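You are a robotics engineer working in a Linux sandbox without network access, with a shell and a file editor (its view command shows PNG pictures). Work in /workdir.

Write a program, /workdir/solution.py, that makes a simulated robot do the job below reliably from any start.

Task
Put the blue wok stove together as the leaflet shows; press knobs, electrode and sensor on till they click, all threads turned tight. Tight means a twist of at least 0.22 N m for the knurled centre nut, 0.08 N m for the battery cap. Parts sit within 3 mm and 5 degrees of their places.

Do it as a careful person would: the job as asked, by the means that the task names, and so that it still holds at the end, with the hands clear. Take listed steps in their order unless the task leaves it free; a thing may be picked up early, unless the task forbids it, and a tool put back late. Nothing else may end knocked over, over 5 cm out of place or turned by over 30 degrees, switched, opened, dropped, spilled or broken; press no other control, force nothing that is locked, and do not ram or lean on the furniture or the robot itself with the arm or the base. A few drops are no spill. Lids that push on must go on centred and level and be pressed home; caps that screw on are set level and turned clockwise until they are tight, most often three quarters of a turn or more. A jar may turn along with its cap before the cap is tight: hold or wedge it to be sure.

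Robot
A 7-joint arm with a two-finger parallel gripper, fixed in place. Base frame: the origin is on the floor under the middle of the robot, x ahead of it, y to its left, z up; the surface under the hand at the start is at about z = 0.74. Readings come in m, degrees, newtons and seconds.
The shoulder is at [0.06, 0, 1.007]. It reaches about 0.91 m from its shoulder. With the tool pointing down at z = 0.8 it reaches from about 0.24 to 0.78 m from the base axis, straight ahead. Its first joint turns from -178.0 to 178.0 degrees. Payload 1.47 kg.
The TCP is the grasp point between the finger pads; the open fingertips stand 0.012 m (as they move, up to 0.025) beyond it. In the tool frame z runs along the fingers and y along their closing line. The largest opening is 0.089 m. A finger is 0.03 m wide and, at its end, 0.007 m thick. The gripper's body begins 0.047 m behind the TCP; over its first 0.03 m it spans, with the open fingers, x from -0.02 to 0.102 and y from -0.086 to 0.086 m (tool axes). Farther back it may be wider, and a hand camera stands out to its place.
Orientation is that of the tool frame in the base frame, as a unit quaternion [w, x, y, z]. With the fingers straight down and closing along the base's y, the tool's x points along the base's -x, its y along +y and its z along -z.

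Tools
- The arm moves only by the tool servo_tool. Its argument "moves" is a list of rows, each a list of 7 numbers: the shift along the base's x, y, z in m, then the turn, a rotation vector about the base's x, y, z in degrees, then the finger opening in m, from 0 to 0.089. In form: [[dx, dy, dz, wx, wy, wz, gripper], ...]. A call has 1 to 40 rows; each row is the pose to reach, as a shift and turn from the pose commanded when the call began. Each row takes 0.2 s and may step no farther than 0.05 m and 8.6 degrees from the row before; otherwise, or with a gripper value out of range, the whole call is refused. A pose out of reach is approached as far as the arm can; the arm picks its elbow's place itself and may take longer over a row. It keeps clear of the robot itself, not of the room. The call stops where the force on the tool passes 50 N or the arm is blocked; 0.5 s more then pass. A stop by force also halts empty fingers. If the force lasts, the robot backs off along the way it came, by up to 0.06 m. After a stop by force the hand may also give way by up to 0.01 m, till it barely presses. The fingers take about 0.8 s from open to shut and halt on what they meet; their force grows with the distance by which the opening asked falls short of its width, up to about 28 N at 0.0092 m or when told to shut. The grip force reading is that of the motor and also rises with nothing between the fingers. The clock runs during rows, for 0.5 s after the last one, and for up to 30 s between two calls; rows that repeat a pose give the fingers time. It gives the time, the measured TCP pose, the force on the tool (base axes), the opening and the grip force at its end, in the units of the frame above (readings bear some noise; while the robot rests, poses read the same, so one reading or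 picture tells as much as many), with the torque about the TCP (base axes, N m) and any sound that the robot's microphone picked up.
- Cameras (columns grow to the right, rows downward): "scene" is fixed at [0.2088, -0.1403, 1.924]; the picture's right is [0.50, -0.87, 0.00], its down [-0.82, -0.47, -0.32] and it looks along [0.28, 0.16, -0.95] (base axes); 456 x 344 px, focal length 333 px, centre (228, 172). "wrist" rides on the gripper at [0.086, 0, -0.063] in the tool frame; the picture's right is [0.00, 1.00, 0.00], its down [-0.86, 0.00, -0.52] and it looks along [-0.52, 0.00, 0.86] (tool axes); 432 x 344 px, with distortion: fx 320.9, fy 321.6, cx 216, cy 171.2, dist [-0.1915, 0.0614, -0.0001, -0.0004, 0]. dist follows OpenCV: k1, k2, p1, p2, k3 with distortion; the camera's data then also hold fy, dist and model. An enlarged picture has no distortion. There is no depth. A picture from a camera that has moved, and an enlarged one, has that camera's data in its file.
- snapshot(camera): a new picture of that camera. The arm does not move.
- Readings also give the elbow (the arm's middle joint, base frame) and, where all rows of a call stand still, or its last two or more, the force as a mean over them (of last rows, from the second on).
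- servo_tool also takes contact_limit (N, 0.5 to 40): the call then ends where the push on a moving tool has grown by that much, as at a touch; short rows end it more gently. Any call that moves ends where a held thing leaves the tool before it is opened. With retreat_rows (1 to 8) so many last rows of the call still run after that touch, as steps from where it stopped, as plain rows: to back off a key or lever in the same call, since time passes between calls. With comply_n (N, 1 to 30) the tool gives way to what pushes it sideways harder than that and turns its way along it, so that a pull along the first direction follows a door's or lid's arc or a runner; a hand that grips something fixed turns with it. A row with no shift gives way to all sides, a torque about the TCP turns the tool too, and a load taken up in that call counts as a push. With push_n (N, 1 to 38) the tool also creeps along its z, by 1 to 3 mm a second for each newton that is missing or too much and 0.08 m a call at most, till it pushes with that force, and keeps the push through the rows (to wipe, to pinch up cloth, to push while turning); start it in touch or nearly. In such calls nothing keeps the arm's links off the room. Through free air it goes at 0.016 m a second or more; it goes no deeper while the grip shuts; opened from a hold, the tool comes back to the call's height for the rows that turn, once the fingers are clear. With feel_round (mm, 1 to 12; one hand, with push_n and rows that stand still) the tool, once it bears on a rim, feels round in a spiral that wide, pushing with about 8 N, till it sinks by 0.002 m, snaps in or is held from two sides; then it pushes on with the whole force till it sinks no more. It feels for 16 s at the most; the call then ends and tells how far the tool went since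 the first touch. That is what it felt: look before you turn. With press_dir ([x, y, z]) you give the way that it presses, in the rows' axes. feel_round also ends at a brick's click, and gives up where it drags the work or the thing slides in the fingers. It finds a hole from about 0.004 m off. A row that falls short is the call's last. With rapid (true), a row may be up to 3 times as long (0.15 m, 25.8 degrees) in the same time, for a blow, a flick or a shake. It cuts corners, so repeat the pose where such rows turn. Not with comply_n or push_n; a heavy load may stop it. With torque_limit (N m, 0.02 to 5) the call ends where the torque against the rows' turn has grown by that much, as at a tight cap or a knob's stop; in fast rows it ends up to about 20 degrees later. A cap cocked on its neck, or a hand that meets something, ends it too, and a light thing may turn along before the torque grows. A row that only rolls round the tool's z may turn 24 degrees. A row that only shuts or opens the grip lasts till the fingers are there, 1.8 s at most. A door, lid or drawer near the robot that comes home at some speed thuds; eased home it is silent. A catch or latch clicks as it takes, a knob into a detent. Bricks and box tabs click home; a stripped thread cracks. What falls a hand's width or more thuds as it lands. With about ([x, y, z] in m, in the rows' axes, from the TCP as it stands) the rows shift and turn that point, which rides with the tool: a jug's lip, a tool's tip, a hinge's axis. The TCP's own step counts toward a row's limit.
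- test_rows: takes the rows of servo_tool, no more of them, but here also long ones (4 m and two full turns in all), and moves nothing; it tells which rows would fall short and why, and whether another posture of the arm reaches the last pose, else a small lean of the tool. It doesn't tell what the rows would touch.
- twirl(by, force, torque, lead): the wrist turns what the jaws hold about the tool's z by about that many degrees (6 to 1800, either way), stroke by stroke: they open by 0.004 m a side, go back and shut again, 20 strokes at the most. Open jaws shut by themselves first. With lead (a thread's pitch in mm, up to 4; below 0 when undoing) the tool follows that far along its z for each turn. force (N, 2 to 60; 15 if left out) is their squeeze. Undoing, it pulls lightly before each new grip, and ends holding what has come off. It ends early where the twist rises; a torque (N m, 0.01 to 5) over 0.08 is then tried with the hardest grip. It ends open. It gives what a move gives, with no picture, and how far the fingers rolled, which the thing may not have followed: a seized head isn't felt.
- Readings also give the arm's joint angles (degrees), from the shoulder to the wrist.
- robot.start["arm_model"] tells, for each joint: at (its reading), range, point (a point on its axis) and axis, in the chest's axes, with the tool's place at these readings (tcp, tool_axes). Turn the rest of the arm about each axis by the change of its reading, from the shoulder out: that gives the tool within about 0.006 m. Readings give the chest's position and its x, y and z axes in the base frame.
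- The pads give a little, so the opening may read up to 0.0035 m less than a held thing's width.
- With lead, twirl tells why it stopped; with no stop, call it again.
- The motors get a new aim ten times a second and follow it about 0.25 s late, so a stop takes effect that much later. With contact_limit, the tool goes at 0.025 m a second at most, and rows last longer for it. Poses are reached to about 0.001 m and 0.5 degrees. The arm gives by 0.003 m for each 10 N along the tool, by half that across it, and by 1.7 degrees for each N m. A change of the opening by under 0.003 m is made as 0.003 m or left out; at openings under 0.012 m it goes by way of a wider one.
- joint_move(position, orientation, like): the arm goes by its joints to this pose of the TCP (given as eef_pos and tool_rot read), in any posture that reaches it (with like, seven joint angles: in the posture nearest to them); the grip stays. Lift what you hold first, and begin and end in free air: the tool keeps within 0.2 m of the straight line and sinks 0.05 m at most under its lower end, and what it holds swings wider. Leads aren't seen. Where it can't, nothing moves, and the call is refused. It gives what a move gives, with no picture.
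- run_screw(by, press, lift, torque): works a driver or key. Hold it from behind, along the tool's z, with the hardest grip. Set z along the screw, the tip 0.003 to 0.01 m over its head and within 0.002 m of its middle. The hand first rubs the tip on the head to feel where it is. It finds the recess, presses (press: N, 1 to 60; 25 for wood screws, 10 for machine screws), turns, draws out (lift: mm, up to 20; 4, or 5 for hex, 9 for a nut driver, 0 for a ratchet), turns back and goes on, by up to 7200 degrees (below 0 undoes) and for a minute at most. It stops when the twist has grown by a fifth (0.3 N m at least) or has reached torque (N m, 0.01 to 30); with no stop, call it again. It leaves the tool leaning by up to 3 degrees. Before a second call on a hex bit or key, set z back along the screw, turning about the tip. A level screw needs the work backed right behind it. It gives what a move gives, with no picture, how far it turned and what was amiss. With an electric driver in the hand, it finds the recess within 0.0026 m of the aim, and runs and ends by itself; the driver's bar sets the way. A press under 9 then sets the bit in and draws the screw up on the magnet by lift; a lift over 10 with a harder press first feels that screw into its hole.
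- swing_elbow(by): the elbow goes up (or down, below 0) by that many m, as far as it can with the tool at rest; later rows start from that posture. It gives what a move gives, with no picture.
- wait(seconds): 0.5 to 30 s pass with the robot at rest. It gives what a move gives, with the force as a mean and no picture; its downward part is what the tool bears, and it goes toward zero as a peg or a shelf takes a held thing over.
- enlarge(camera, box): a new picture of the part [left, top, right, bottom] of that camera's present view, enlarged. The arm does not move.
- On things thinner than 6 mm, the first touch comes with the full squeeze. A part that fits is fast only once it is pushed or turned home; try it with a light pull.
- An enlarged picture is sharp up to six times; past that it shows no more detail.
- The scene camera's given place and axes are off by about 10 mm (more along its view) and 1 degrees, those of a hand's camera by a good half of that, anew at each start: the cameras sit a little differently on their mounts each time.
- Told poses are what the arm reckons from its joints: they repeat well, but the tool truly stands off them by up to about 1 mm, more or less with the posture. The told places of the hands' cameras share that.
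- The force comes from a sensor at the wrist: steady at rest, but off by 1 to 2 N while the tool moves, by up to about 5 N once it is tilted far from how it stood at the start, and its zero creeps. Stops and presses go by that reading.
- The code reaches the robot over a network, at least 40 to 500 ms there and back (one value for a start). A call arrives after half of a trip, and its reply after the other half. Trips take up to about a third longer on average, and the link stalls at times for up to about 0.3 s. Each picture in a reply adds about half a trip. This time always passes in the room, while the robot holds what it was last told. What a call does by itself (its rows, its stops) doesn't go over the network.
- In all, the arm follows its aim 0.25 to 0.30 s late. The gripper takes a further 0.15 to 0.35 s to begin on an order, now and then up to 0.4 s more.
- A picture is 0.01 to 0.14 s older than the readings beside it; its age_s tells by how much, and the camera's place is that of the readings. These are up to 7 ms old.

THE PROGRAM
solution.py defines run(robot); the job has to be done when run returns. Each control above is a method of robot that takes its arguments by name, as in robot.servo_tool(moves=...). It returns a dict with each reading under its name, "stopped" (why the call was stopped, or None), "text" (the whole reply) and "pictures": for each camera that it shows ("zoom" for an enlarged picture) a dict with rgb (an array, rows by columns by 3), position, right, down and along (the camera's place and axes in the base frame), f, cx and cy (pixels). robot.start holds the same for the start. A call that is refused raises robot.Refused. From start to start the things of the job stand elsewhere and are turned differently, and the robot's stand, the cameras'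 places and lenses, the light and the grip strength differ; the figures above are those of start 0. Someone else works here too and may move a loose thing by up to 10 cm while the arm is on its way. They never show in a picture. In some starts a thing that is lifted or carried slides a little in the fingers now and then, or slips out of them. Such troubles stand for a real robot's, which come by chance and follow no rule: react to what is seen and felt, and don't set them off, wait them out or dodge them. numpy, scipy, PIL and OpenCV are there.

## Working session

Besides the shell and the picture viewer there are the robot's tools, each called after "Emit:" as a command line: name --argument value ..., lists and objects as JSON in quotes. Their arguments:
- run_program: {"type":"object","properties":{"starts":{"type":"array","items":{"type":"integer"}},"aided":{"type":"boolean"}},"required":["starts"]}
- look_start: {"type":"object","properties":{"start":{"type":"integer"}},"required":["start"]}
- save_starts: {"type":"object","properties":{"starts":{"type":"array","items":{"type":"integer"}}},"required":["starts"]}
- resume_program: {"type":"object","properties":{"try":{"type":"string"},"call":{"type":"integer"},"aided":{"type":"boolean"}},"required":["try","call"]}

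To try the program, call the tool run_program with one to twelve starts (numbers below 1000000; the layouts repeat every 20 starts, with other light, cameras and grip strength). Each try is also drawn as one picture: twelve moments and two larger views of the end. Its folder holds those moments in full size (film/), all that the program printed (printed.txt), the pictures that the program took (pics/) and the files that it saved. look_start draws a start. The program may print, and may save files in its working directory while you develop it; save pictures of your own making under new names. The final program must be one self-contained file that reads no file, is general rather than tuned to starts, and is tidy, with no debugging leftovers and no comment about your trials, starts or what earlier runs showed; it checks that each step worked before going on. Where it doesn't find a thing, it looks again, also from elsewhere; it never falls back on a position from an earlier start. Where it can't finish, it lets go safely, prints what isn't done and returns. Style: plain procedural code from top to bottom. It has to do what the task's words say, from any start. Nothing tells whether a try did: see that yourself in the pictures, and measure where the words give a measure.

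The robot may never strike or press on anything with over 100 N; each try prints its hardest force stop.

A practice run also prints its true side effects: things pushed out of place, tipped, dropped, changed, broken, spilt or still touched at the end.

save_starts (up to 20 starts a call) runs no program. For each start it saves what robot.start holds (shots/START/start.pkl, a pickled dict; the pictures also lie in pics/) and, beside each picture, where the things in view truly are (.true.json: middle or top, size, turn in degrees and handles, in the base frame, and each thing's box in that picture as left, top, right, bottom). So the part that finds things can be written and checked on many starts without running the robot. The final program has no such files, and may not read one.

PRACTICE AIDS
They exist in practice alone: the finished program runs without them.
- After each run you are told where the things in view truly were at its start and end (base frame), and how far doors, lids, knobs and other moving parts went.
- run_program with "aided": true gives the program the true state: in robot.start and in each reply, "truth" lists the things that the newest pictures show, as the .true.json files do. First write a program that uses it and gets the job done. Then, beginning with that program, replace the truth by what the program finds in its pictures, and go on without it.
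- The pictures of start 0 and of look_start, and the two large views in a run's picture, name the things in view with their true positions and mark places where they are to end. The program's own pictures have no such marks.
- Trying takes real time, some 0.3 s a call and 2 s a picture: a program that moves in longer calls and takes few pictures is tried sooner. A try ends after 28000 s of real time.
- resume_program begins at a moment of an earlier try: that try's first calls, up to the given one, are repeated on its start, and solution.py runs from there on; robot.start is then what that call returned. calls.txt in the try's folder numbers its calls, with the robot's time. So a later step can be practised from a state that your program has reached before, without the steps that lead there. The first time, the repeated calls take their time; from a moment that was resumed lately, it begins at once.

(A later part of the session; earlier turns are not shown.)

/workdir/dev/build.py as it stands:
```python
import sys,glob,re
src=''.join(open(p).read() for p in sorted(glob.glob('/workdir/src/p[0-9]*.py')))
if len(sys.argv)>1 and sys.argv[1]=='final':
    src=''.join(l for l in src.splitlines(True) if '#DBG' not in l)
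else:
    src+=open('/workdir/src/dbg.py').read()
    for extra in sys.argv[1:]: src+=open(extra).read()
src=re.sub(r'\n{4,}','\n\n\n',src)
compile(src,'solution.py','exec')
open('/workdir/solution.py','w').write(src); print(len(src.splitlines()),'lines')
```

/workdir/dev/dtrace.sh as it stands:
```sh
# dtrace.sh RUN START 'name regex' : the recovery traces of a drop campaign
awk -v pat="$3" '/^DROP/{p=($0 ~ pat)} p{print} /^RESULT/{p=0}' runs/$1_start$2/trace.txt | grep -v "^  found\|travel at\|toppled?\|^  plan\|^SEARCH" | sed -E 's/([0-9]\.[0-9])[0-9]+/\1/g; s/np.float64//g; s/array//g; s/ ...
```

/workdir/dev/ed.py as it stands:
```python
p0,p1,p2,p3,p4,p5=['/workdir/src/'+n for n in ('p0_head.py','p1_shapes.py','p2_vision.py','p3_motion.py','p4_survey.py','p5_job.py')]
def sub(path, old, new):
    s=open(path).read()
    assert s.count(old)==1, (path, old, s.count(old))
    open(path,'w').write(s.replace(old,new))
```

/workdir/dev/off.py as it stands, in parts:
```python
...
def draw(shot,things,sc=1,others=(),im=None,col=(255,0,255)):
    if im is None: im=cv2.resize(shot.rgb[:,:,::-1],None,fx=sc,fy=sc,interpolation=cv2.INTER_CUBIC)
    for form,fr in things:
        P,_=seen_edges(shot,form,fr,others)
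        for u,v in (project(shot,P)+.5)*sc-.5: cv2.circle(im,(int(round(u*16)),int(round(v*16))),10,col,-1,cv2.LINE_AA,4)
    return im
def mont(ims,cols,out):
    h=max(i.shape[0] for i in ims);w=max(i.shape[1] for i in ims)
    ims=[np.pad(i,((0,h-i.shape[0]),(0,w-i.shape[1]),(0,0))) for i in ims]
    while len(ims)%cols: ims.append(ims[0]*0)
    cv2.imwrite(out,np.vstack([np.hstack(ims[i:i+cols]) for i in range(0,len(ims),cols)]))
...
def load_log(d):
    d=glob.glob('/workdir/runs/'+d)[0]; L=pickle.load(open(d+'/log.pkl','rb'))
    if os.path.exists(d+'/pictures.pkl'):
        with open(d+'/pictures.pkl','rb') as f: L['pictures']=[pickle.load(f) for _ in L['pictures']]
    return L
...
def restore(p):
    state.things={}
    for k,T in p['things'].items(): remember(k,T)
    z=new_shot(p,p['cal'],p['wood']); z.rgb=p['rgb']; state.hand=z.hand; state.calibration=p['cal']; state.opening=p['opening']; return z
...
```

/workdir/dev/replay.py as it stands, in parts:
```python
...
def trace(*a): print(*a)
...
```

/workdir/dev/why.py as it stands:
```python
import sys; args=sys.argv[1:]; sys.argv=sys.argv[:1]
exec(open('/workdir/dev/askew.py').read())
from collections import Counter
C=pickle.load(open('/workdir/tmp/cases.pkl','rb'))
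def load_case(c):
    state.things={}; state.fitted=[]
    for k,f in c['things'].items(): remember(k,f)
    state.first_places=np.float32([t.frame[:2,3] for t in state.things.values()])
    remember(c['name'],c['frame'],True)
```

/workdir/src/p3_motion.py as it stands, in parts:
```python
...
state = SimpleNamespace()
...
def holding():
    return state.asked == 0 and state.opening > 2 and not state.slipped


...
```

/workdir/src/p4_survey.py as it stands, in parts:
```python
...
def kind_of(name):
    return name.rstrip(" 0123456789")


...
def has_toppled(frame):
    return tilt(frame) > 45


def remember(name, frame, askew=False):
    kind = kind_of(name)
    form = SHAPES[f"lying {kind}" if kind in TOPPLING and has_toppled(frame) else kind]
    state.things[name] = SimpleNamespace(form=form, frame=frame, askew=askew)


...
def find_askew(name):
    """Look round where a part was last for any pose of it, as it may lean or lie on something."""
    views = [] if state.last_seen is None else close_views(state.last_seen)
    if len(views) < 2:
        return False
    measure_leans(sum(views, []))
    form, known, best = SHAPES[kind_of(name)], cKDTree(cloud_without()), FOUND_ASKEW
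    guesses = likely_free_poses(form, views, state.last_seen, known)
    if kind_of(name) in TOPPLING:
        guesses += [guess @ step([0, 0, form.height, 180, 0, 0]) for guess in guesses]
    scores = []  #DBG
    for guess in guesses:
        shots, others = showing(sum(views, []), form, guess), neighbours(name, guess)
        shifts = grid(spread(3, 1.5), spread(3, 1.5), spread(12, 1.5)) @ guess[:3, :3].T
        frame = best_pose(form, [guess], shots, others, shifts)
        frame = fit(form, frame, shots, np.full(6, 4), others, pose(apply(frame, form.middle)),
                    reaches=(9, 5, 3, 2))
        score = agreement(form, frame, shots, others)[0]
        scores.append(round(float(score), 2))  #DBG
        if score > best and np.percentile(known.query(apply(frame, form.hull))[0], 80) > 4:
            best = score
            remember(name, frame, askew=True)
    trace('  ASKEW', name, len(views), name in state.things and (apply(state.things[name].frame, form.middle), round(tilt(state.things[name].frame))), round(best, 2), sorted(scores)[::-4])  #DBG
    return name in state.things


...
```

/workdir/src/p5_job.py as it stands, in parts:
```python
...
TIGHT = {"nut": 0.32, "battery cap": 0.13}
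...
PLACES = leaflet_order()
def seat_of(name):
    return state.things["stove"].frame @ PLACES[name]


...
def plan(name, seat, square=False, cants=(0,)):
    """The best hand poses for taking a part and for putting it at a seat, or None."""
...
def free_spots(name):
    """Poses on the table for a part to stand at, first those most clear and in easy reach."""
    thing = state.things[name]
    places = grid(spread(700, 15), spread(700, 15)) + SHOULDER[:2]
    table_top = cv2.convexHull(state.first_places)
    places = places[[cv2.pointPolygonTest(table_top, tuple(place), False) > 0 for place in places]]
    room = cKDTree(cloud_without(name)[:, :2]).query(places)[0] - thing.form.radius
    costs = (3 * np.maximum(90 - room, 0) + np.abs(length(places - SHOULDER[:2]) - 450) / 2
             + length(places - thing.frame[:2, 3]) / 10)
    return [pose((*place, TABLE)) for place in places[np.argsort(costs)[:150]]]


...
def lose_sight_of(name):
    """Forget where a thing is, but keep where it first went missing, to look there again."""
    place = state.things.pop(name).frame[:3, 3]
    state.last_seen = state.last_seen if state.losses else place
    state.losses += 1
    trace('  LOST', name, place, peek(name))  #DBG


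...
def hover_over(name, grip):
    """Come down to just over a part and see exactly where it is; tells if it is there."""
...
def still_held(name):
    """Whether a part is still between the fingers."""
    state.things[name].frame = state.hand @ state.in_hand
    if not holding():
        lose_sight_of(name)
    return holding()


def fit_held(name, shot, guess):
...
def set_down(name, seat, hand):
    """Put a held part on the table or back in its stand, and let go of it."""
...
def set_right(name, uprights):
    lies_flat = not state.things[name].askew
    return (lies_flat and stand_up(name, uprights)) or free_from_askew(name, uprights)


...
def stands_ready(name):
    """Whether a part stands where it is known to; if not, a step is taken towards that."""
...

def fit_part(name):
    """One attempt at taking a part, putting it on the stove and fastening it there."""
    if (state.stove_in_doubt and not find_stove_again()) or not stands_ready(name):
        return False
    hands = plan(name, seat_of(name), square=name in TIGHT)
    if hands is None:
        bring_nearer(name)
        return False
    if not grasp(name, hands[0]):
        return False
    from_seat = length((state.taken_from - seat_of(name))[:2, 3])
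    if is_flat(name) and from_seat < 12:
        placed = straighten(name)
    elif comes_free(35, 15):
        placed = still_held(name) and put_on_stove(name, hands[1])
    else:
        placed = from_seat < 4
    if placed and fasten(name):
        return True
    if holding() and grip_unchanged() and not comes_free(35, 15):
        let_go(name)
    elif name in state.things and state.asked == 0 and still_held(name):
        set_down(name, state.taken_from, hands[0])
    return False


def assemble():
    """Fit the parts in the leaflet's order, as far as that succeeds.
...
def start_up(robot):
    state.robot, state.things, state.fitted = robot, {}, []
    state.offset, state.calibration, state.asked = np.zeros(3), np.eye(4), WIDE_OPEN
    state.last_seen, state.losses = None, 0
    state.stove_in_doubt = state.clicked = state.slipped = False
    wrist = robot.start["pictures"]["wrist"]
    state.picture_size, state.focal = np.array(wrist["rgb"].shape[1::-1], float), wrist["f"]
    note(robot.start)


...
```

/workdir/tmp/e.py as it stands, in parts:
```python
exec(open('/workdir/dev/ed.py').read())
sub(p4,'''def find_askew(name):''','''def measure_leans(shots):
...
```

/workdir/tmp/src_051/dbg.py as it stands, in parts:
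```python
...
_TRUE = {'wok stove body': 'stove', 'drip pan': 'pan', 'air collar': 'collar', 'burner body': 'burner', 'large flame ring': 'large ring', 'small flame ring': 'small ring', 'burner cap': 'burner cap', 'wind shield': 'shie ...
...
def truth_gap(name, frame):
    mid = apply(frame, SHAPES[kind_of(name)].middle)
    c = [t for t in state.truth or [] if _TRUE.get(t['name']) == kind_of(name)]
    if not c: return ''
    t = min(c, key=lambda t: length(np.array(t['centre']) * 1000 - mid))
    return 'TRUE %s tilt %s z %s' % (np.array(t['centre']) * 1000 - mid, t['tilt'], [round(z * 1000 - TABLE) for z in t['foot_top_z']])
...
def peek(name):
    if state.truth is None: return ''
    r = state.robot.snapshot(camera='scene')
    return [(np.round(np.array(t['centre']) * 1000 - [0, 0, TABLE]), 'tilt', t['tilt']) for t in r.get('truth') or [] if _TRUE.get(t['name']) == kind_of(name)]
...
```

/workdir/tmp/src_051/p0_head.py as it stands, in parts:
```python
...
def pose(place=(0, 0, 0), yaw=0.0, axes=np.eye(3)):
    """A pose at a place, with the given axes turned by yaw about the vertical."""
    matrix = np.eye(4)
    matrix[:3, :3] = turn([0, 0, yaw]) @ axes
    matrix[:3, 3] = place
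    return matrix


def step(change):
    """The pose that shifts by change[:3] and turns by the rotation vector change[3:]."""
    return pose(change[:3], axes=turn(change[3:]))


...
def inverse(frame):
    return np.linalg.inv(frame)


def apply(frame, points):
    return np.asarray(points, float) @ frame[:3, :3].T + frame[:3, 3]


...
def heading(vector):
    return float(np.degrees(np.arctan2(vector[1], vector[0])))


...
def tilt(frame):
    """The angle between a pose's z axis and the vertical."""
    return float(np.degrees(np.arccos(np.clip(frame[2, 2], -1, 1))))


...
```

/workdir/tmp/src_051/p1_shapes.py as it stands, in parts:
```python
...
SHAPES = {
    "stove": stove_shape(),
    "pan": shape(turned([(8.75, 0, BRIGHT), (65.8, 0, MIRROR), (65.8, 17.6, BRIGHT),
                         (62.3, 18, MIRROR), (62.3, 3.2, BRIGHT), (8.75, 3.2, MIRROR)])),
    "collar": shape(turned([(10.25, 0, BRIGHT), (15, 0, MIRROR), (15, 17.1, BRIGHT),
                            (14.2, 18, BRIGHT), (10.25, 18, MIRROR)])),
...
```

```bash
cd /workdir && bash dev/dtrace.sh 053 13 'large ring' 170 | head -24; echo; echo ======; grep -n "knob 2" runs/053_start15/trace.txt | head -20 | cut -c1-200;  awk '/^== knob 2/{p=1} p' runs/053_start15/trace.txt | grep -v "^  found\|travel at\|^  plan\|^SEARCH" | sed -E 's/([0-9]\.[0-9])[0-9]+/\1/g; s/np.float64//g; s/array//g; s/  +/ /g; s/.tilt., //g; s/[][()]//g' | cut -c1-150 | head -50
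```

```text
DROP large ring 11 hand 308. 470. 184. 0.0
 INTERRUPTED -157.2 -403.9 -15.5 0.1 -0.1 -52.2 0.0
 LOST large ring 353.3 443.4 893.6  334., 431., -708., 161
 ASKEW large ring 7 False 0.2 0.0, 0.0, 0.0
 NOT FOUND large ring
 ASKEW large ring 7 False 0.2 0.0, 0.0, 0.0
 NOT FOUND large ring
 NOT FOUND large ring
RESULT large ring False 122 s

======
23:  found knob 2 [(array([ 384.23, -471.84,    0.  ]), 0.82)]
467:== knob 2 1532.9
468:  plan knob 2 [0.0, 0.0, 0.0, 186.0, 123.0, 16.8, 11.5] 4.9
476:DROP knob 2 12 hand [ 383. -472.  215.] 0.0
478:  LOST knob 2 [ 383.12 -471.5   927.  ] [(array([332.,  97.,  57.]), 'tilt', 0), (array([ 433., -472.,   11.]), 'tilt', 180), (array([ 321., -466.,   11.]), 'tilt', 0)]
479:  found knob 2 [(array([ 432.82, -473.86,    0.  ]), 0.84)]
480:  toppled? knob 2 [ 429.56 -476.72] -129 0.17 0.73
481:  toppled? knob 2 [ 422.62 -462.88] -167 0.11 0.73
482:  toppled? knob 2 [ 334.62 -477.37] 24 0.06 0.73
483:  plan knob 2 [0.0, 0.0, 0.0, 182.0, 123.0, 25.0, 11.5] 4.9
521:  plan knob 2 [0.0, 0.0, 0.0, 182.0, 123.0, 25.0, 11.5] 4.9
559:  plan knob 2 [0.0, 0.0, 0.0, 182.0, 123.0, 25.0, 11.5] 4.9
597:RESULT knob 2 False 484 s
612:== knob 2 2057.9
613:  plan knob 2 [0.0, 0.0, 0.0, 182.0, 123.0, 25.0, 11.5] 4.9
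651:  plan knob 2 [0.0, 0.0, 0.0, 182.0, 123.0, 25.0, 11.5] 4.9
689:  plan knob 2 [0.0, 0.0, 0.0, 182.0, 123.0, 25.0, 11.5] 4.9
727:  plan knob 2 [0.0, 0.0, 0.0, 182.0, 123.0, 25.0, 11.5] 4.9
765:RESULT knob 2 False 610 s
766:== knob 2 2668.2
== knob 2 1532.9
 hover 0.3 0.5 0.  0.6 TRUE 0.4 0.2 0.1 tilt 0 z 0, 22
 down  0.7 0.6 0.0 0. 0. -0.0  0.8 0. -0.1
 shut 34.0  0.7 0. -0.1
 held -0.6 -0.5 0.5
 HEARD 'heard: thud'
DROP knob 2 12 hand  383. -472. 215. 0.0
 INTERRUPTED  415.2 305.2 -104.6 -0.0 -0.1 1.8  0.0
 LOST knob 2  383.1 -471.5 927.  332., 97., 57., 0,  433., -472., 11., 180,  321., -466., 11., 0
 toppled? knob 2  429.5 -476.7 -129 0.1 0.7
 toppled? knob 2  422.6 -462.8 -167 0.1 0.7
 toppled? knob 2  334.6 -477.3 24 0.0 0.7
 hover -2.4 3.1 0.  0.5 TRUE  2.7 -1.3 0.1 tilt 180 z 0, 22
 down  0.1 -0.5 -0.0 0.3 0.2 -0.3  0.9 -0.1 0. 
 shut 32.4  0.5 -0.3 -0.2
 held -0.3 1.1 0.3
 stove  0.3 -0.2 0.  0.6 3.5
 slide -0.1 0.0 0.0 0.0 -0.3 -0.0 0.5 0.5 TRUE  2.6 -2.5 -0.1 tilt 180 z 83, 106
 lowered 0. 0. 0.  1.1 -0.3 13.0  1. -0.1 0.7
 slide  0.0 -0.0 -0.0 0.0 -0.5 0.  0.5 0.5 TRUE  3.0 -2.6 0.3 tilt 179 z 64, 86
 lowered 0. 0. 0.  0.5 -0.6 12.7  0.4 -0.4 1.1
 slide  0.0 -0.0 -0.1 -0.0 -0.5 0.  0.5 0.5 TRUE  3.0 -2.8 0.4 tilt 179 z 64, 86
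 lowered -0.8 1. 0.  -0.3 0.0 12.6  0.7 -0.2 -0.4
 slide  0.0 -0.0 -0.0 0.0 -0.6 0.0 0.5 0.5 TRUE  2.7 -2.7 -0.1 tilt 179 z 64, 87
 lowered  0.8 -1. 0.   0.4 -0.7 13.1  0. -0.1 0.8
 slide  0.0 -0.0 -0.0 0.1 -0.7 0.  0.5 0.5 TRUE  2.7 -2.7 0.  tilt 179 z 63, 86
 lowered -1. -0.8 0.   0.6 -1.0 12.7  0. -0.3 1.2
 slide  0.0 -0.0 -0.1 0.0 -0.7 0.0 0.5 0.5 TRUE  2.7 -3.0 0.5  tilt 179 z 64, 86
 lowered 1. 0.8 0.   0.1 -1.1 12.5  0.3 -0.3 1.8
 slide  0.0 -0.0 -0.0 0.0 -0.8 0.  0.5 0.5 TRUE  3.5 -2.2 0.3 tilt 179 z 64, 86
 lowered -1.7 2. 0.   0.4 -1.2 12.5  0.8 -0.1 -0.3
 slide -0.0 0. 0.0 0.0 -0.1 0.  0.5 0.5 TRUE  2.8 -2.4 0.3 tilt 179 z 64, 86
 lowered  1.7 -2. 0.   0.6 -0.6 12.3  0.5 0.1 -0.3
 slide  0.1 0. -0.1 0.0 -1.3 -0.0 0.5 0.5 TRUE  2.7 -2.6 0.3 tilt 179 z 65, 87
 lowered -2. -1.7 0.   0.6 -0.7 13.2  0.9 -0.1 0.5
 slide -0.0 0.0 0.0 0.0 -0.4 -0.  0.5 0.5 TRUE  2.5 -2.1 0.4 tilt 180 z 64, 86
 lowered 2. 1.7 0.   0.9 -1.1 12.4  0.9 0. -0.3
 slide -0.0 -0.0 -0.0 -0.1 -0.4 -0.0 0.5 0.5 TRUE  3.3 -2.9 0.3 tilt 180 z 64, 86
 lowered -2.5 3. 0.   1.0 -0.7 12.4  0.9 -0.1 -0.3
 slide  0.0 -0. -0.0 0.0 -0.5 -0.0 0.5 0.5 TRUE  3.3 -2.5 0.2 tilt 180 z 64, 86
 lowered  2.5 -3. 0.   1.3 -0.9  12.9 0.6 0. 0.6
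 slide  0.1 0.0 -0.1 0.0 -1.2 0.0 0.5 0.5 TRUE  3.7 -3.0 0.2 tilt 179 z 64, 86
 lowered -3. -2.5 0.   1.3 -0.6 12.7  0.6 -0.2 0.7
 slide -0.0 0.0 0.0 -0.0 -0.4 -0.0 0.5 0.5 TRUE  3.1 -3.2 0.5 tilt 180 z 64, 86
 lowered 3. 2.5 0.   1.2 -0.5 12.4 0.5 0. 0.3
 slide  0.0 0.0 -0.0 0.2 -0.5 0.0 0.5 0.5 TRUE  2.9 -3.1 0.1 tilt 176 z 27, 53
 hover  1.4 -1.5 0.  0.5 TRUE  2.2 -1.7 0.1 tilt 180 z 0, 22
 down -0.7 0.3 1.0 -0.1 -0.2 0.0  0.9 0.2 -0.1
 shut 32.4  0.5 -0.1 0. 
 held -1.4 0.8 0.3
```

```bash
cd /workdir && cat > tmp/t8.py <<'E'
exec(open('/workdir/dev/why.py').read())
L=load_log('053_start15'); P=L['pictures']
ims=[]
for i,label,things in L['kept']:
    if label in('knob 2 hover','knob 1 hover','knob 2 toppled') and len(ims)<8:
        z=restore(P[i]); ims.append(cv2.resize(draw(z,[(SHAPES[k],f) for k,f in things]),(432,344))); print(i,label)
mont(ims,4,'/workdir/tmp/o.png')
E
python3 tmp/t8.py; sed -n '/^def agreement/,/^def best_pose/p' src/p2_vision.py | head -90
```

```text
316 knob 1 hover
320 knob 2 hover
327 knob 2 toppled
328 knob 2 toppled
329 knob 2 toppled
330 knob 2 hover
362 knob 2 hover
394 knob 2 hover
def agreement(form, frame, shots, others=(), shifts=np.zeros((1, 3))):
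    """How well the pictures show a thing's edges and paint, from 0 to 1, for each shift of it."""
    edge_sum, paint_sum = np.zeros((2, len(shifts)))
    edge_count = paint_count = 0
    for shot in shots:
        points, normals = seen_edges(shot, form, frame, others)
        if len(points):
            chosen = some(len(points), 160)
            pixels = project(shot, points[chosen] + shifts[:, None])
            nx, ny = normals[chosen].T
            along = (sample(shot.grain, pixels) * np.c_[nx * nx - ny * ny, 2 * nx * ny]).sum(-1)
            edge_sum += (along * in_picture(shot, pixels)).mean(1) * len(points)
            edge_count += len(points)
        points, paints = seen_skin(shot, form, frame, others)
        if len(points):
            u, v = np.moveaxis(np.clip(np.round(project(shot, points + shifts[:, None])),
                                       0, shot.size - 1).astype(int), -1, 0)
            paint_sum += shot.paints[paints, v, u].sum(1) / 255
            paint_count += len(points)
    edges = np.maximum(edge_sum / (edge_count + 4), 0)
    return edges * (0.25 + 0.75 * (paint_sum + 1) / (paint_count + 2))


def best_pose(form, frames, shots, others, shifts):
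```

View /workdir/tmp/o.png

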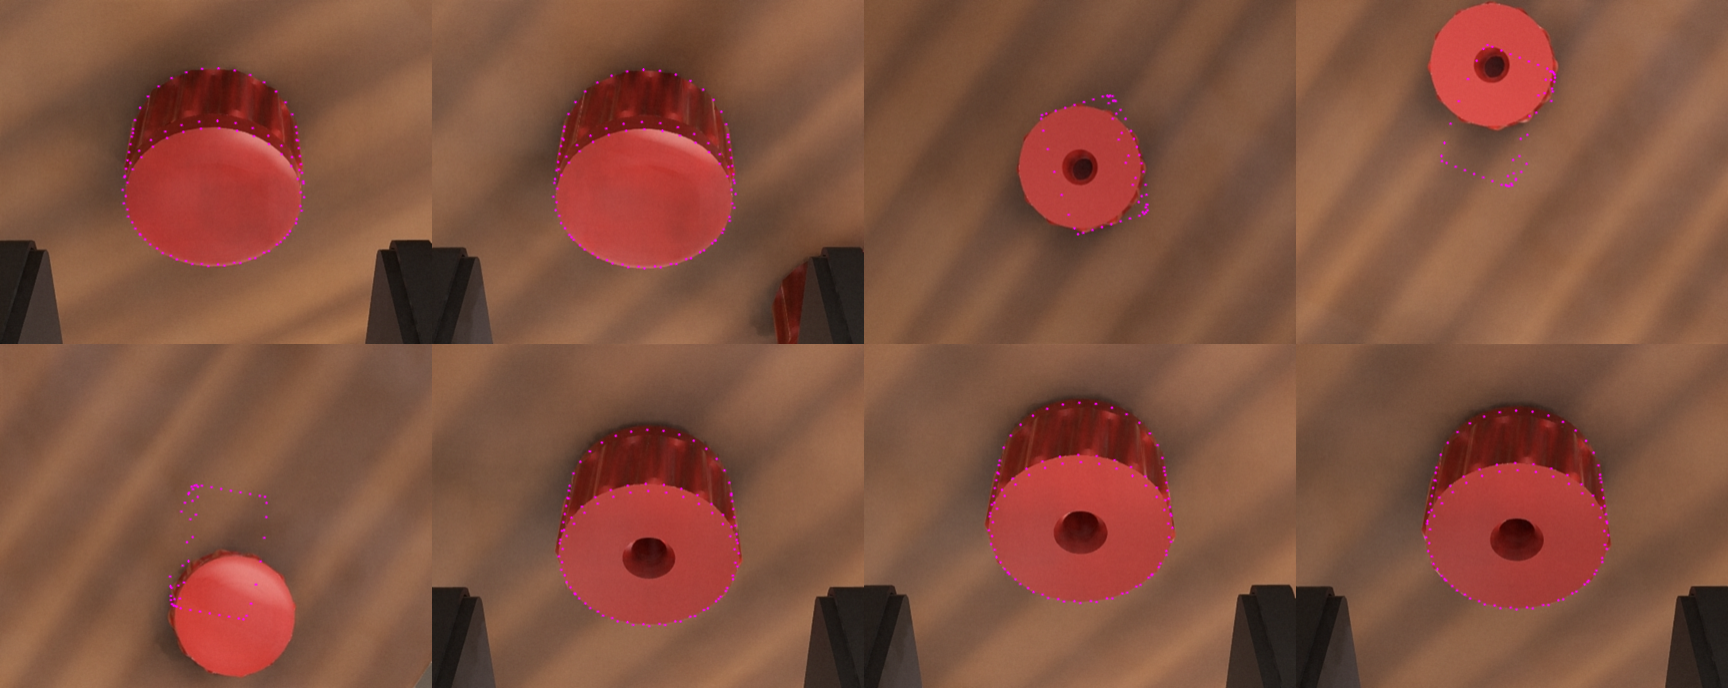

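```bash
cd /workdir && python3 - <<'E'
exec(open('/workdir/dev/ed.py').read())
sub(p4, '''def remember(name, frame, askew=False):''','''def end_for_end(form, frame):
    return frame @ step([0, 0, form.height, 180, 0, 0])


def remember(name, frame, askew=False):''')
sub(p4, '''[guess @ step([0, 0, form.height, 180, 0, 0]) for guess in guesses]''','''[end_for_end(form, guess) for guess in guesses]''')
sub(p5, '''    if not holding():
        lose_sight_of(name)
    return holding()
''','''    if not holding():
        state.fallen.add(name)
        lose_sight_of(name)
    return holding()
''')
sub(p5, '''    lies_flat = not state.things[name].askew
''','''    thing = state.things[name]
    lies_flat = not thing.askew and tilt(thing.frame) < 135
''')
sub(p5, '''        set_down(name, state.taken_from, hands[0])
    return False
''','''        set_down(name, state.taken_from, hands[0])
        if name in state.things and may_be_upside_down(name):
            remember(name, end_for_end(state.things[name].form, state.things[name].frame))
    return False
''')
sub(p5, '''def fit_part(name):''','''def may_be_upside_down(name):
    """Whether a part that would not go on may have fallen on its closed top."""
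    return name in state.fallen and kind_of(name) in (*TIGHT, "knob") and not state.stove_in_doubt


def fit_part(name):''')
sub(p5, '''    state.last_seen, state.losses = None, 0
''','''    state.last_seen, state.losses, state.fallen = None, 0, set()
''')
E
cat > tmp/x_flip.py <<'E'

_ft = find_toppled
def find_toppled(name, shots):
    _ft(name, shots)
    t = state.things.get(name)
    if t and has_toppled(t.frame):
        trace('  DIRECTION', name, round(heading(t.frame[:3, 2])), [(x['yaw'], x['tilt']) for x in state.truth or [] if _TRUE.get(x['name']) == kind_of(name) and x['tilt'] > 45])
        if state.cheat:
            mid = apply(t.frame, t.form.middle)
            remember(name, pose(mid, 180) @ pose(-mid) @ t.frame)
state.cheat = False
def assemble():
    for name in PLACES:
        if kind_of(name) in ('support', 'electrode', 'sensor'): continue
        state.losses = 0
        trace('==', name, state.reply['clock'])
        if name in ('nut', 'battery cap', 'knob 1', 'knob 3'):
            t = state.things[name]
            if hover_over(name, inverse(t.frame) @ plan(name, seat_of(name))[0]):
                remember(name, end_for_end(t.form, t.frame)); state.cheat = True
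                for k in range(6):
                    if stands_ready(name): break
                state.cheat = False; state.fallen.add(name)
                trace('DROP', name, k, name in state.things and truth_gap(name, state.things[name].frame), peek(name))
        t0 = state.reply['clock']
        ok = any(fit_part(name) for _ in range(9))
        if ok: state.fitted.append(name)
        if name in state.fallen: trace('RESULT', name, ok, round(state.reply['clock'] - t0), 's')
E
python3 dev/build.py final && python3 dev/lint.py 100; python3 dev/build.py tmp/x_flip.py; bash dev/dtrace.sh 053 13 'support 4' 150 | head -60;  bash dev/dtrace.sh 053 13 'electrode' 150 | head -30
```

```text
2368 lines
undefined set()
state never read set() never set set()
2509 lines
DROP support 4 10 hand  696. -290. 285. 0.0
 INTERRUPTED  -9.8 -357.4 -91.3 13.7 -0.1 -105.4 0.0
 LOST support 4  704.3 -294.2 926.1  701., -291., 62., 7, 460., 112., 91., 0, 597., 107., 91., 0, 593., -30., 91., 0
 side -5.3 6.7 0.7 3.0 0.0 TRUE 13.3 -4.8 -2.1 tilt 7 z 6, 118
 LOST support 4  675.9 -278.4 751.9  701., -291., 62., 7, 460., 112., 91., 0, 597., 107., 91., 0, 593., -30., 91., 0
 ASKEW support 4 7  699.8, -293.4, 802.0, 8 0.4 0.4, 0.4, 0.4
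 WAY OUT support 4 245 4.2 643.0, -346.0, 752.0, 0, 8, 0, -7.0, -0.0, 79.0
 down 0.8 0.6 0.5 0.0 0.1 0.  0. 0.2 0.4
 shut 6.1 0.2 0.7 0.6
 lowered -1. 0. 0.  0.6 -0.3 -0.2 -0.1 -0.1 0.5
RESULT support 4 False 123 s
DROP electrode 11 hand  412. -251. 208. 0.0
 INTERRUPTED -378. -101.7 -74.8 -0.3 0.2 121.  0.0
 LOST electrode  407.3 -247.5 900.2  354., -298., 6., 90
 STAND UP None -177
 WAY OUT electrode 0 inf False
 LOST electrode  372.3 -318.6 746.5   354., -298., 6., 90
 ASKEW electrode 7  351.9, -299.6, 747.3, 90 0.3 0.3, 0.3, 0.3, 0.1, 0.1, 0.1
 WAY OUT electrode 0 inf False
 NUDGE electrode 4 11.0, 14.0, 26.0, 25.0, -88.0
 LOST electrode  372.8 -318.2 747.1  340., -320., 6., 90
 MOVED battery cap 0.0
 STAND UP None 161
 WAY OUT electrode 0 inf False
 NUDGE electrode 53 30.0, 2.0, -50.0, 25.0, 79.0
RESULT electrode False 123 s
```

Emit:
run_program --starts '[16,17,18,19]' --aided true

```text
start 16: the program ran to its end; ended at 2057 s after 1326 calls; force stops 0; side effects: none; picture: runs/054_start16/film.png
truly, at the start (base frame, m): wok stove body middle [0.475, -0.275, 0.792], turned -135.0 degrees; drip pan middle [0.557, 0.008, 0.749], turned 112.0 degrees; air collar middle [0.358, -0.093, 0.749], turned -124.0 degrees; burner body middle [0.36, -0.469, 0.754], turned -164.0 degrees; large flame ring middle [0.713, 0.148, 0.753], turned -55.0 degrees; small flame ring middle [0.686, -0.223, 0.75], turned -129.0 degrees; burner cap middle [0.081, -0.635, 0.748], turned -128.0 degrees; wind shield middle [0.813, -0.108, 0.77], turned 154.0 degrees; igniter battery middle [0.287, -0.35, 0.765], turned 0.0 degrees; pan support middle [0.273, -0.543, 0.803], turned -48.0 degrees; pan support middle [0.246, -0.567, 0.803], turned -48.0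 degrees; pan support middle [0.219, -0.591, 0.803], turned -48.0 degrees; pan support middle [0.193, -0.615, 0.803], turned -48.0 degrees; knurled centre nut middle [0.214, -0.732, 0.75], turned 68.0 degrees; spark electrode middle [0.166, -0.396, 0.776], turned -123.0 degrees; flame sensor middle [0.139, -0.438, 0.776], turned -123.0 degrees
truly, at the end (base frame, m): wok stove body middle [0.475, -0.275, 0.792], turned -135.0 degrees; drip pan middle [0.493, -0.293, 0.795], turned 82.0 degrees; burner body middle [0.494, -0.294, 0.821], turned -139.0 degrees; large flame ring middle [0.494, -0.293, 0.832], turned -34.0 degrees; small flame ring middle [0.495, -0.293, 0.833], turned -119.0 degrees; burner cap middle [0.494, -0.294, 0.857], turned -73.0 degrees; wind shield middle [0.493, -0.293, 0.81], turned -170.0 degrees; pan support middle [0.273, -0.543, 0.803], turned -48.0 degrees; pan support middle [0.246, -0.567, 0.803], turned -48.0 degrees; pan support middle [0.219, -0.591, 0.803], turned -48.0 degrees; pan support middle [0.193, -0.615, 0.803], turned -48.0 degrees; spark electrode middle [0.166, -0.396, 0.776], turned -123.0 degrees; flame sensor middle [0.139, -0.438, 0.776], turned -123.0 degrees; battery cap middle [0.323, -0.245, 0.821], turned -104.0 degrees; valve knob middle [0.444, -0.124, 0.797], turned 166.0 degrees; valve knob middle [0.405, -0.163, 0.797], turned -38.0 degrees
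Not done: electrode, sensor, support 1, support 2, support 3, support 4, knob 3

start 17: the program ran to its end; ended at 1702 s after 1050 calls; force stops 0; side effects: none; picture: runs/054_start17/film.png
truly, at the start (base frame, m): wok stove body middle [0.527, 0.072, 0.792], turned -90.0 degrees; drip pan middle [0.408, 0.298, 0.749], turned -87.0 degrees; air collar middle [0.544, 0.238, 0.749], turned -35.0 degrees; burner body middle [0.689, -0.147, 0.754], turned 2.0 degrees; large flame ring middle [0.422, 0.498, 0.753], turned -91.0 degrees; small flame ring middle [0.723, 0.305, 0.75], turned 60.0 degrees; burner cap middle [0.527, -0.108, 0.748], turned -85.0 degrees; wind shield middle [0.69, 0.482, 0.77], turned 72.0 degrees; igniter battery middle [0.519, -0.209, 0.765], turned -60.0 degrees; pan support middle [0.622, -0.261, 0.803], turned -2.0 degrees; pan support middle [0.62, -0.297, 0.803], turned -2.0 degrees; pan support middle [0.619, -0.333, 0.803], turned -2.0 degrees; pan support middle [0.618, -0.369, 0.803], turned -2.0 degrees; knurled centre nut middle [0.576, -0.181, 0.75], turned 31.0 degrees; battery cap middle [0.838, -0.252, 0.757], turned -126.0 degrees; valve knob middle [0.45, -0.171, 0.751], turned 100.0 degrees
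truly, at the end (base frame, m): wok stove body middle [0.527, 0.072, 0.792], turned -90.0 degrees; drip pan middle [0.553, 0.072, 0.795], turned -111.0 degrees; burner body middle [0.553, 0.072, 0.821], turned 32.0 degrees; large flame ring middle [0.554, 0.072, 0.832], turned -82.0 degrees; small flame ring middle [0.553, 0.073, 0.833], turned 160.0 degrees; burner cap middle [0.554, 0.072, 0.857], turned -59.0 degrees; wind shield middle [0.553, 0.072, 0.81], turned 97.0 degrees; pan support middle [0.622, -0.261, 0.803], turned -2.0 degrees; pan support middle [0.62, -0.297, 0.803], turned -2.0 degrees; pan support middle [0.619, -0.333, 0.803], turned -2.0 degrees; pan support middle [0.618, -0.369, 0.803], turned -2.0 degrees; spark electrode middle [0.446, -0.248, 0.776], turned -100.0 degrees; flame sensor middle [0.438, -0.297, 0.776], turned -100.0 degrees; battery cap middle [0.398, -0.014, 0.821], turned -60.0 degrees; valve knob middle [0.398, 0.157, 0.797], turned 150.0 degrees; valve knob middle [0.398, 0.101, 0.797], turned -115.0 degrees
Not done: electrode, sensor, support 1, support 2, support 3, support 4

start 18: the program ran to its end; ended at 1697 s after 1073 calls; force stops 0; side effects: none; picture: runs/054_start18/film.png
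truly, at the start (base frame, m): wok stove body middle [0.503, 0.083, 0.792], turned -88.0 degrees; drip pan middle [0.402, 0.313, 0.749], turned -92.0 degrees; air collar middle [0.513, 0.314, 0.749], turned -75.0 degrees; burner body middle [0.682, -0.132, 0.754], turned 178.0 degrees; large flame ring middle [0.379, 0.502, 0.753], turned -57.0 degrees; small flame ring middle [0.688, 0.264, 0.75], turned 102.0 degrees; burner cap middle [0.708, -0.333, 0.748], turned 148.0 degrees; wind shield middle [0.603, 0.503, 0.77], turned 178.0 degrees; igniter battery middle [0.432, -0.24, 0.765], turned -59.0 degrees; pan support middle [0.615, -0.251, 0.803], turned 0.0 degrees; pan support middle [0.615, -0.287, 0.803], turned 0.0 degrees; pan support middle [0.615, -0.323, 0.803], turned 0.0 degrees; pan support middle [0.615, -0.359, 0.803], turned 0.0 degrees; knurled centre nut middle [0.567, -0.092, 0.75], turned -97.0 degrees; spark electrode middle [0.358, -0.162, 0.776], turned -85.0 degrees; flame sensor middle [0.362, -0.212, 0.776], turned -85.0 degrees
truly, at the end (base frame, m): wok stove body middle [0.503, 0.083, 0.792], turned -88.0 degrees; drip pan middle [0.53, 0.084, 0.795], turned -116.0 degrees; burner body middle [0.529, 0.084, 0.821], turned -160.0 degrees; large flame ring middle [0.529, 0.085, 0.832], turned -139.0 degrees; small flame ring middle [0.529, 0.084, 0.833], turned 152.0 degrees; burner cap middle [0.53, 0.084, 0.857], turned 136.0 degrees; wind shield middle [0.53, 0.084, 0.81], turned 143.0 degrees; pan support middle [0.615, -0.251, 0.803], turned 0.0 degrees; pan support middle [0.615, -0.287, 0.803], turned 0.0 degrees; pan support middle [0.615, -0.323, 0.803], turned 0.0 degrees; pan support middle [0.615, -0.359, 0.803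], turned 0.0 degrees; flame sensor middle [0.362, -0.212, 0.776], turned -85.0 degrees; battery cap middle [0.377, -0.006, 0.821], turned -16.0 degrees; valve knob middle [0.375, 0.053, 0.797], turned -133.0 degrees; valve knob middle [0.374, 0.109, 0.797], turned 144.0 degrees; valve knob middle [0.372, 0.165, 0.797], turned -2.0 degrees
Not done: electrode, sensor, support 1, support 2, support 3, support 4

start 19: the program ran to its end; ended at 2114 s after 1487 calls; force stops 0; side effects: none; picture: runs/054_start19/film.png
truly, at the start (base frame, m): wok stove body middle [0.493, 0.095, 0.792], turned 86.0 degrees; drip pan middle [0.423, 0.366, 0.749], turned -19.0 degrees; air collar middle [0.563, 0.306, 0.749], turned -118.0 degrees; burner body middle [0.681, -0.162, 0.754], turned -99.0 degrees; large flame ring middle [0.402, 0.561, 0.753], turned -146.0 degrees; small flame ring middle [0.671, 0.27, 0.75], turned 97.0 degrees; burner cap middle [0.563, -0.091, 0.748], turned 79.0 degrees; wind shield middle [0.651, 0.481, 0.77], turned -168.0 degrees; igniter battery middle [0.74, -0.354, 0.765], turned 161.0 degrees; pan support middle [0.625, -0.262, 0.803], turned -2.0 degrees; pan support middle [0.623, -0.298, 0.803], turned -2.0 degrees; pan support middle [0.622, -0.334, 0.803], turned -2.0 degrees; pan support middle [0.621, -0.37, 0.803], turned -2.0 degrees; knurled centre nut middle [0.426, -0.075, 0.75], turned 138.0 degrees; battery cap middle [0.623, -0.47, 0.757], turned 0.0 degrees; valve knob middle [0.493, -0.131, 0.751], turned 132.0 degrees
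truly, at the end (base frame, m): wok stove body middle [0.493, 0.095, 0.792], turned 86.0 degrees; drip pan middle [0.467, 0.097, 0.795], turned -47.0 degrees; burner body middle [0.467, 0.097, 0.821], turned -73.0 degrees; large flame ring middle [0.467, 0.097, 0.832], turned -119.0 degrees; small flame ring middle [0.466, 0.097, 0.833], turned 59.0 degrees; burner cap middle [0.467, 0.097, 0.857], turned 101.0 degrees; wind shield middle [0.466, 0.097, 0.81], turned -142.0 degrees; pan support middle [0.625, -0.262, 0.803], turned -2.0 degrees; pan support middle [0.623, -0.298, 0.803], turned -2.0 degrees; pan support middle [0.622, -0.334, 0.803], turned -2.0 degrees; pan support middle [0.621, -0.37, 0.803], turned -2.0 degrees; spark electrode middle [0.379, -0.213, 0.776], turned -91.0 degrees; flame sensor middle [0.378, -0.263, 0.776], turned -91.0 degrees; battery cap middle [0.628, 0.172, 0.821], turned 114.0 degrees; valve knob middle [0.413, 0.335, 0.751], turned -159.0 degrees; valve knob middle [0.62, 0.057, 0.797], turned -60.0 degrees
Not done: electrode, sensor, support 1, support 2, support 3, support 4, knob 1
```

```bash
cd /workdir; for s in 16 17 18 19; do echo "#### $s"; grep -h "^DROP\|^RESULT\|Traceback\|DIRECTION" runs/054_start$s/trace.txt | sed -E 's/np.float64//g; s/array//g; s/  +/ /g; s/[][()]//g' | cut -c1-130; done
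```

```text
#### 16
DROP nut 1 TRUE  2.14 0.3 -0.5  tilt 0 z 0, 21  214., -732., 10., 'tilt', 0
RESULT nut True 305 s
DROP battery cap 1 
RESULT battery cap True 195 s
DROP knob 1 1 
RESULT knob 1 True 49 s
 DIRECTION knob 3 133 
 DIRECTION knob 3 -60 
DROP knob 3 3 
RESULT knob 3 False 908 s
#### 17
DROP nut 1 TRUE -0.33 -1.49 -0.5  tilt 0 z 0, 21  576., -181., 10., 'tilt', 0
RESULT nut True 294 s
DROP battery cap 1  838., -252., 17., 'tilt', 0
RESULT battery cap True 198 s
DROP knob 1 1 TRUE -99.99 71.66 0.12 tilt 0 z 0, 22  450., -171., 11., 'tilt', 0, 351., -98., 11., 'tilt', 0
RESULT knob 1 True 48 s
 DIRECTION knob 3 40 -49.0, 88
DROP knob 3 2 TRUE -0.06 -1.98 0.12 tilt 180 z 0, 22 398., 157., 57., 'tilt', 0, 398., 101., 57., 'tilt', 0, 406., 297., 11., 'til
 DIRECTION knob 3 -139 -45.0, 88
RESULT knob 3 True 621 s
#### 18
DROP nut 1 TRUE -1.33 0.04 -0.5  tilt 0 z 0, 21 567., -92., 10., 'tilt', 0
RESULT nut True 268 s
 DIRECTION battery cap 59 -34.0, 89
DROP battery cap 2 TRUE -0.77 0.72 0.  tilt 180 z 0, 34 378., 315., 17., 'tilt', 180
 DIRECTION battery cap -140 -50.0, 90
RESULT battery cap True 470 s
 DIRECTION knob 1 40 
DROP knob 1 2 
 DIRECTION knob 1 -139 
RESULT knob 1 True 273 s
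DROP knob 3 1 
RESULT knob 3 True 49 s
#### 19
 DIRECTION nut 61 151.0, 90
 DIRECTION nut 44 134.0, 90
DROP nut 3 TRUE  1.27 0.2 -0.5  tilt 180 z 0, 21 404., 332., 10., 'tilt', 180
 DIRECTION nut -120 150.0, 90
 DIRECTION nut -137 134.0, 90
RESULT nut True 418 s
DROP battery cap 1 
RESULT battery cap True 184 s
 DIRECTION knob 1 62 148.0, 88
 DIRECTION knob 1 45 
DROP knob 1 3 TRUE  114.33 -536.6 0.12 tilt 0 z 0, 22 407., 330., 11., 'tilt', 180,  502., -378., 11., 'tilt', 0,  520., -207., 11
RESULT knob 1 False 818 s
DROP knob 3 1 TRUE 100.94 264.96 46.12 tilt 0 z 46, 68 413., 335., 11., 'tilt', 180, 620., 57., 57., 'tilt', 0
RESULT knob 3 True 48 s
```

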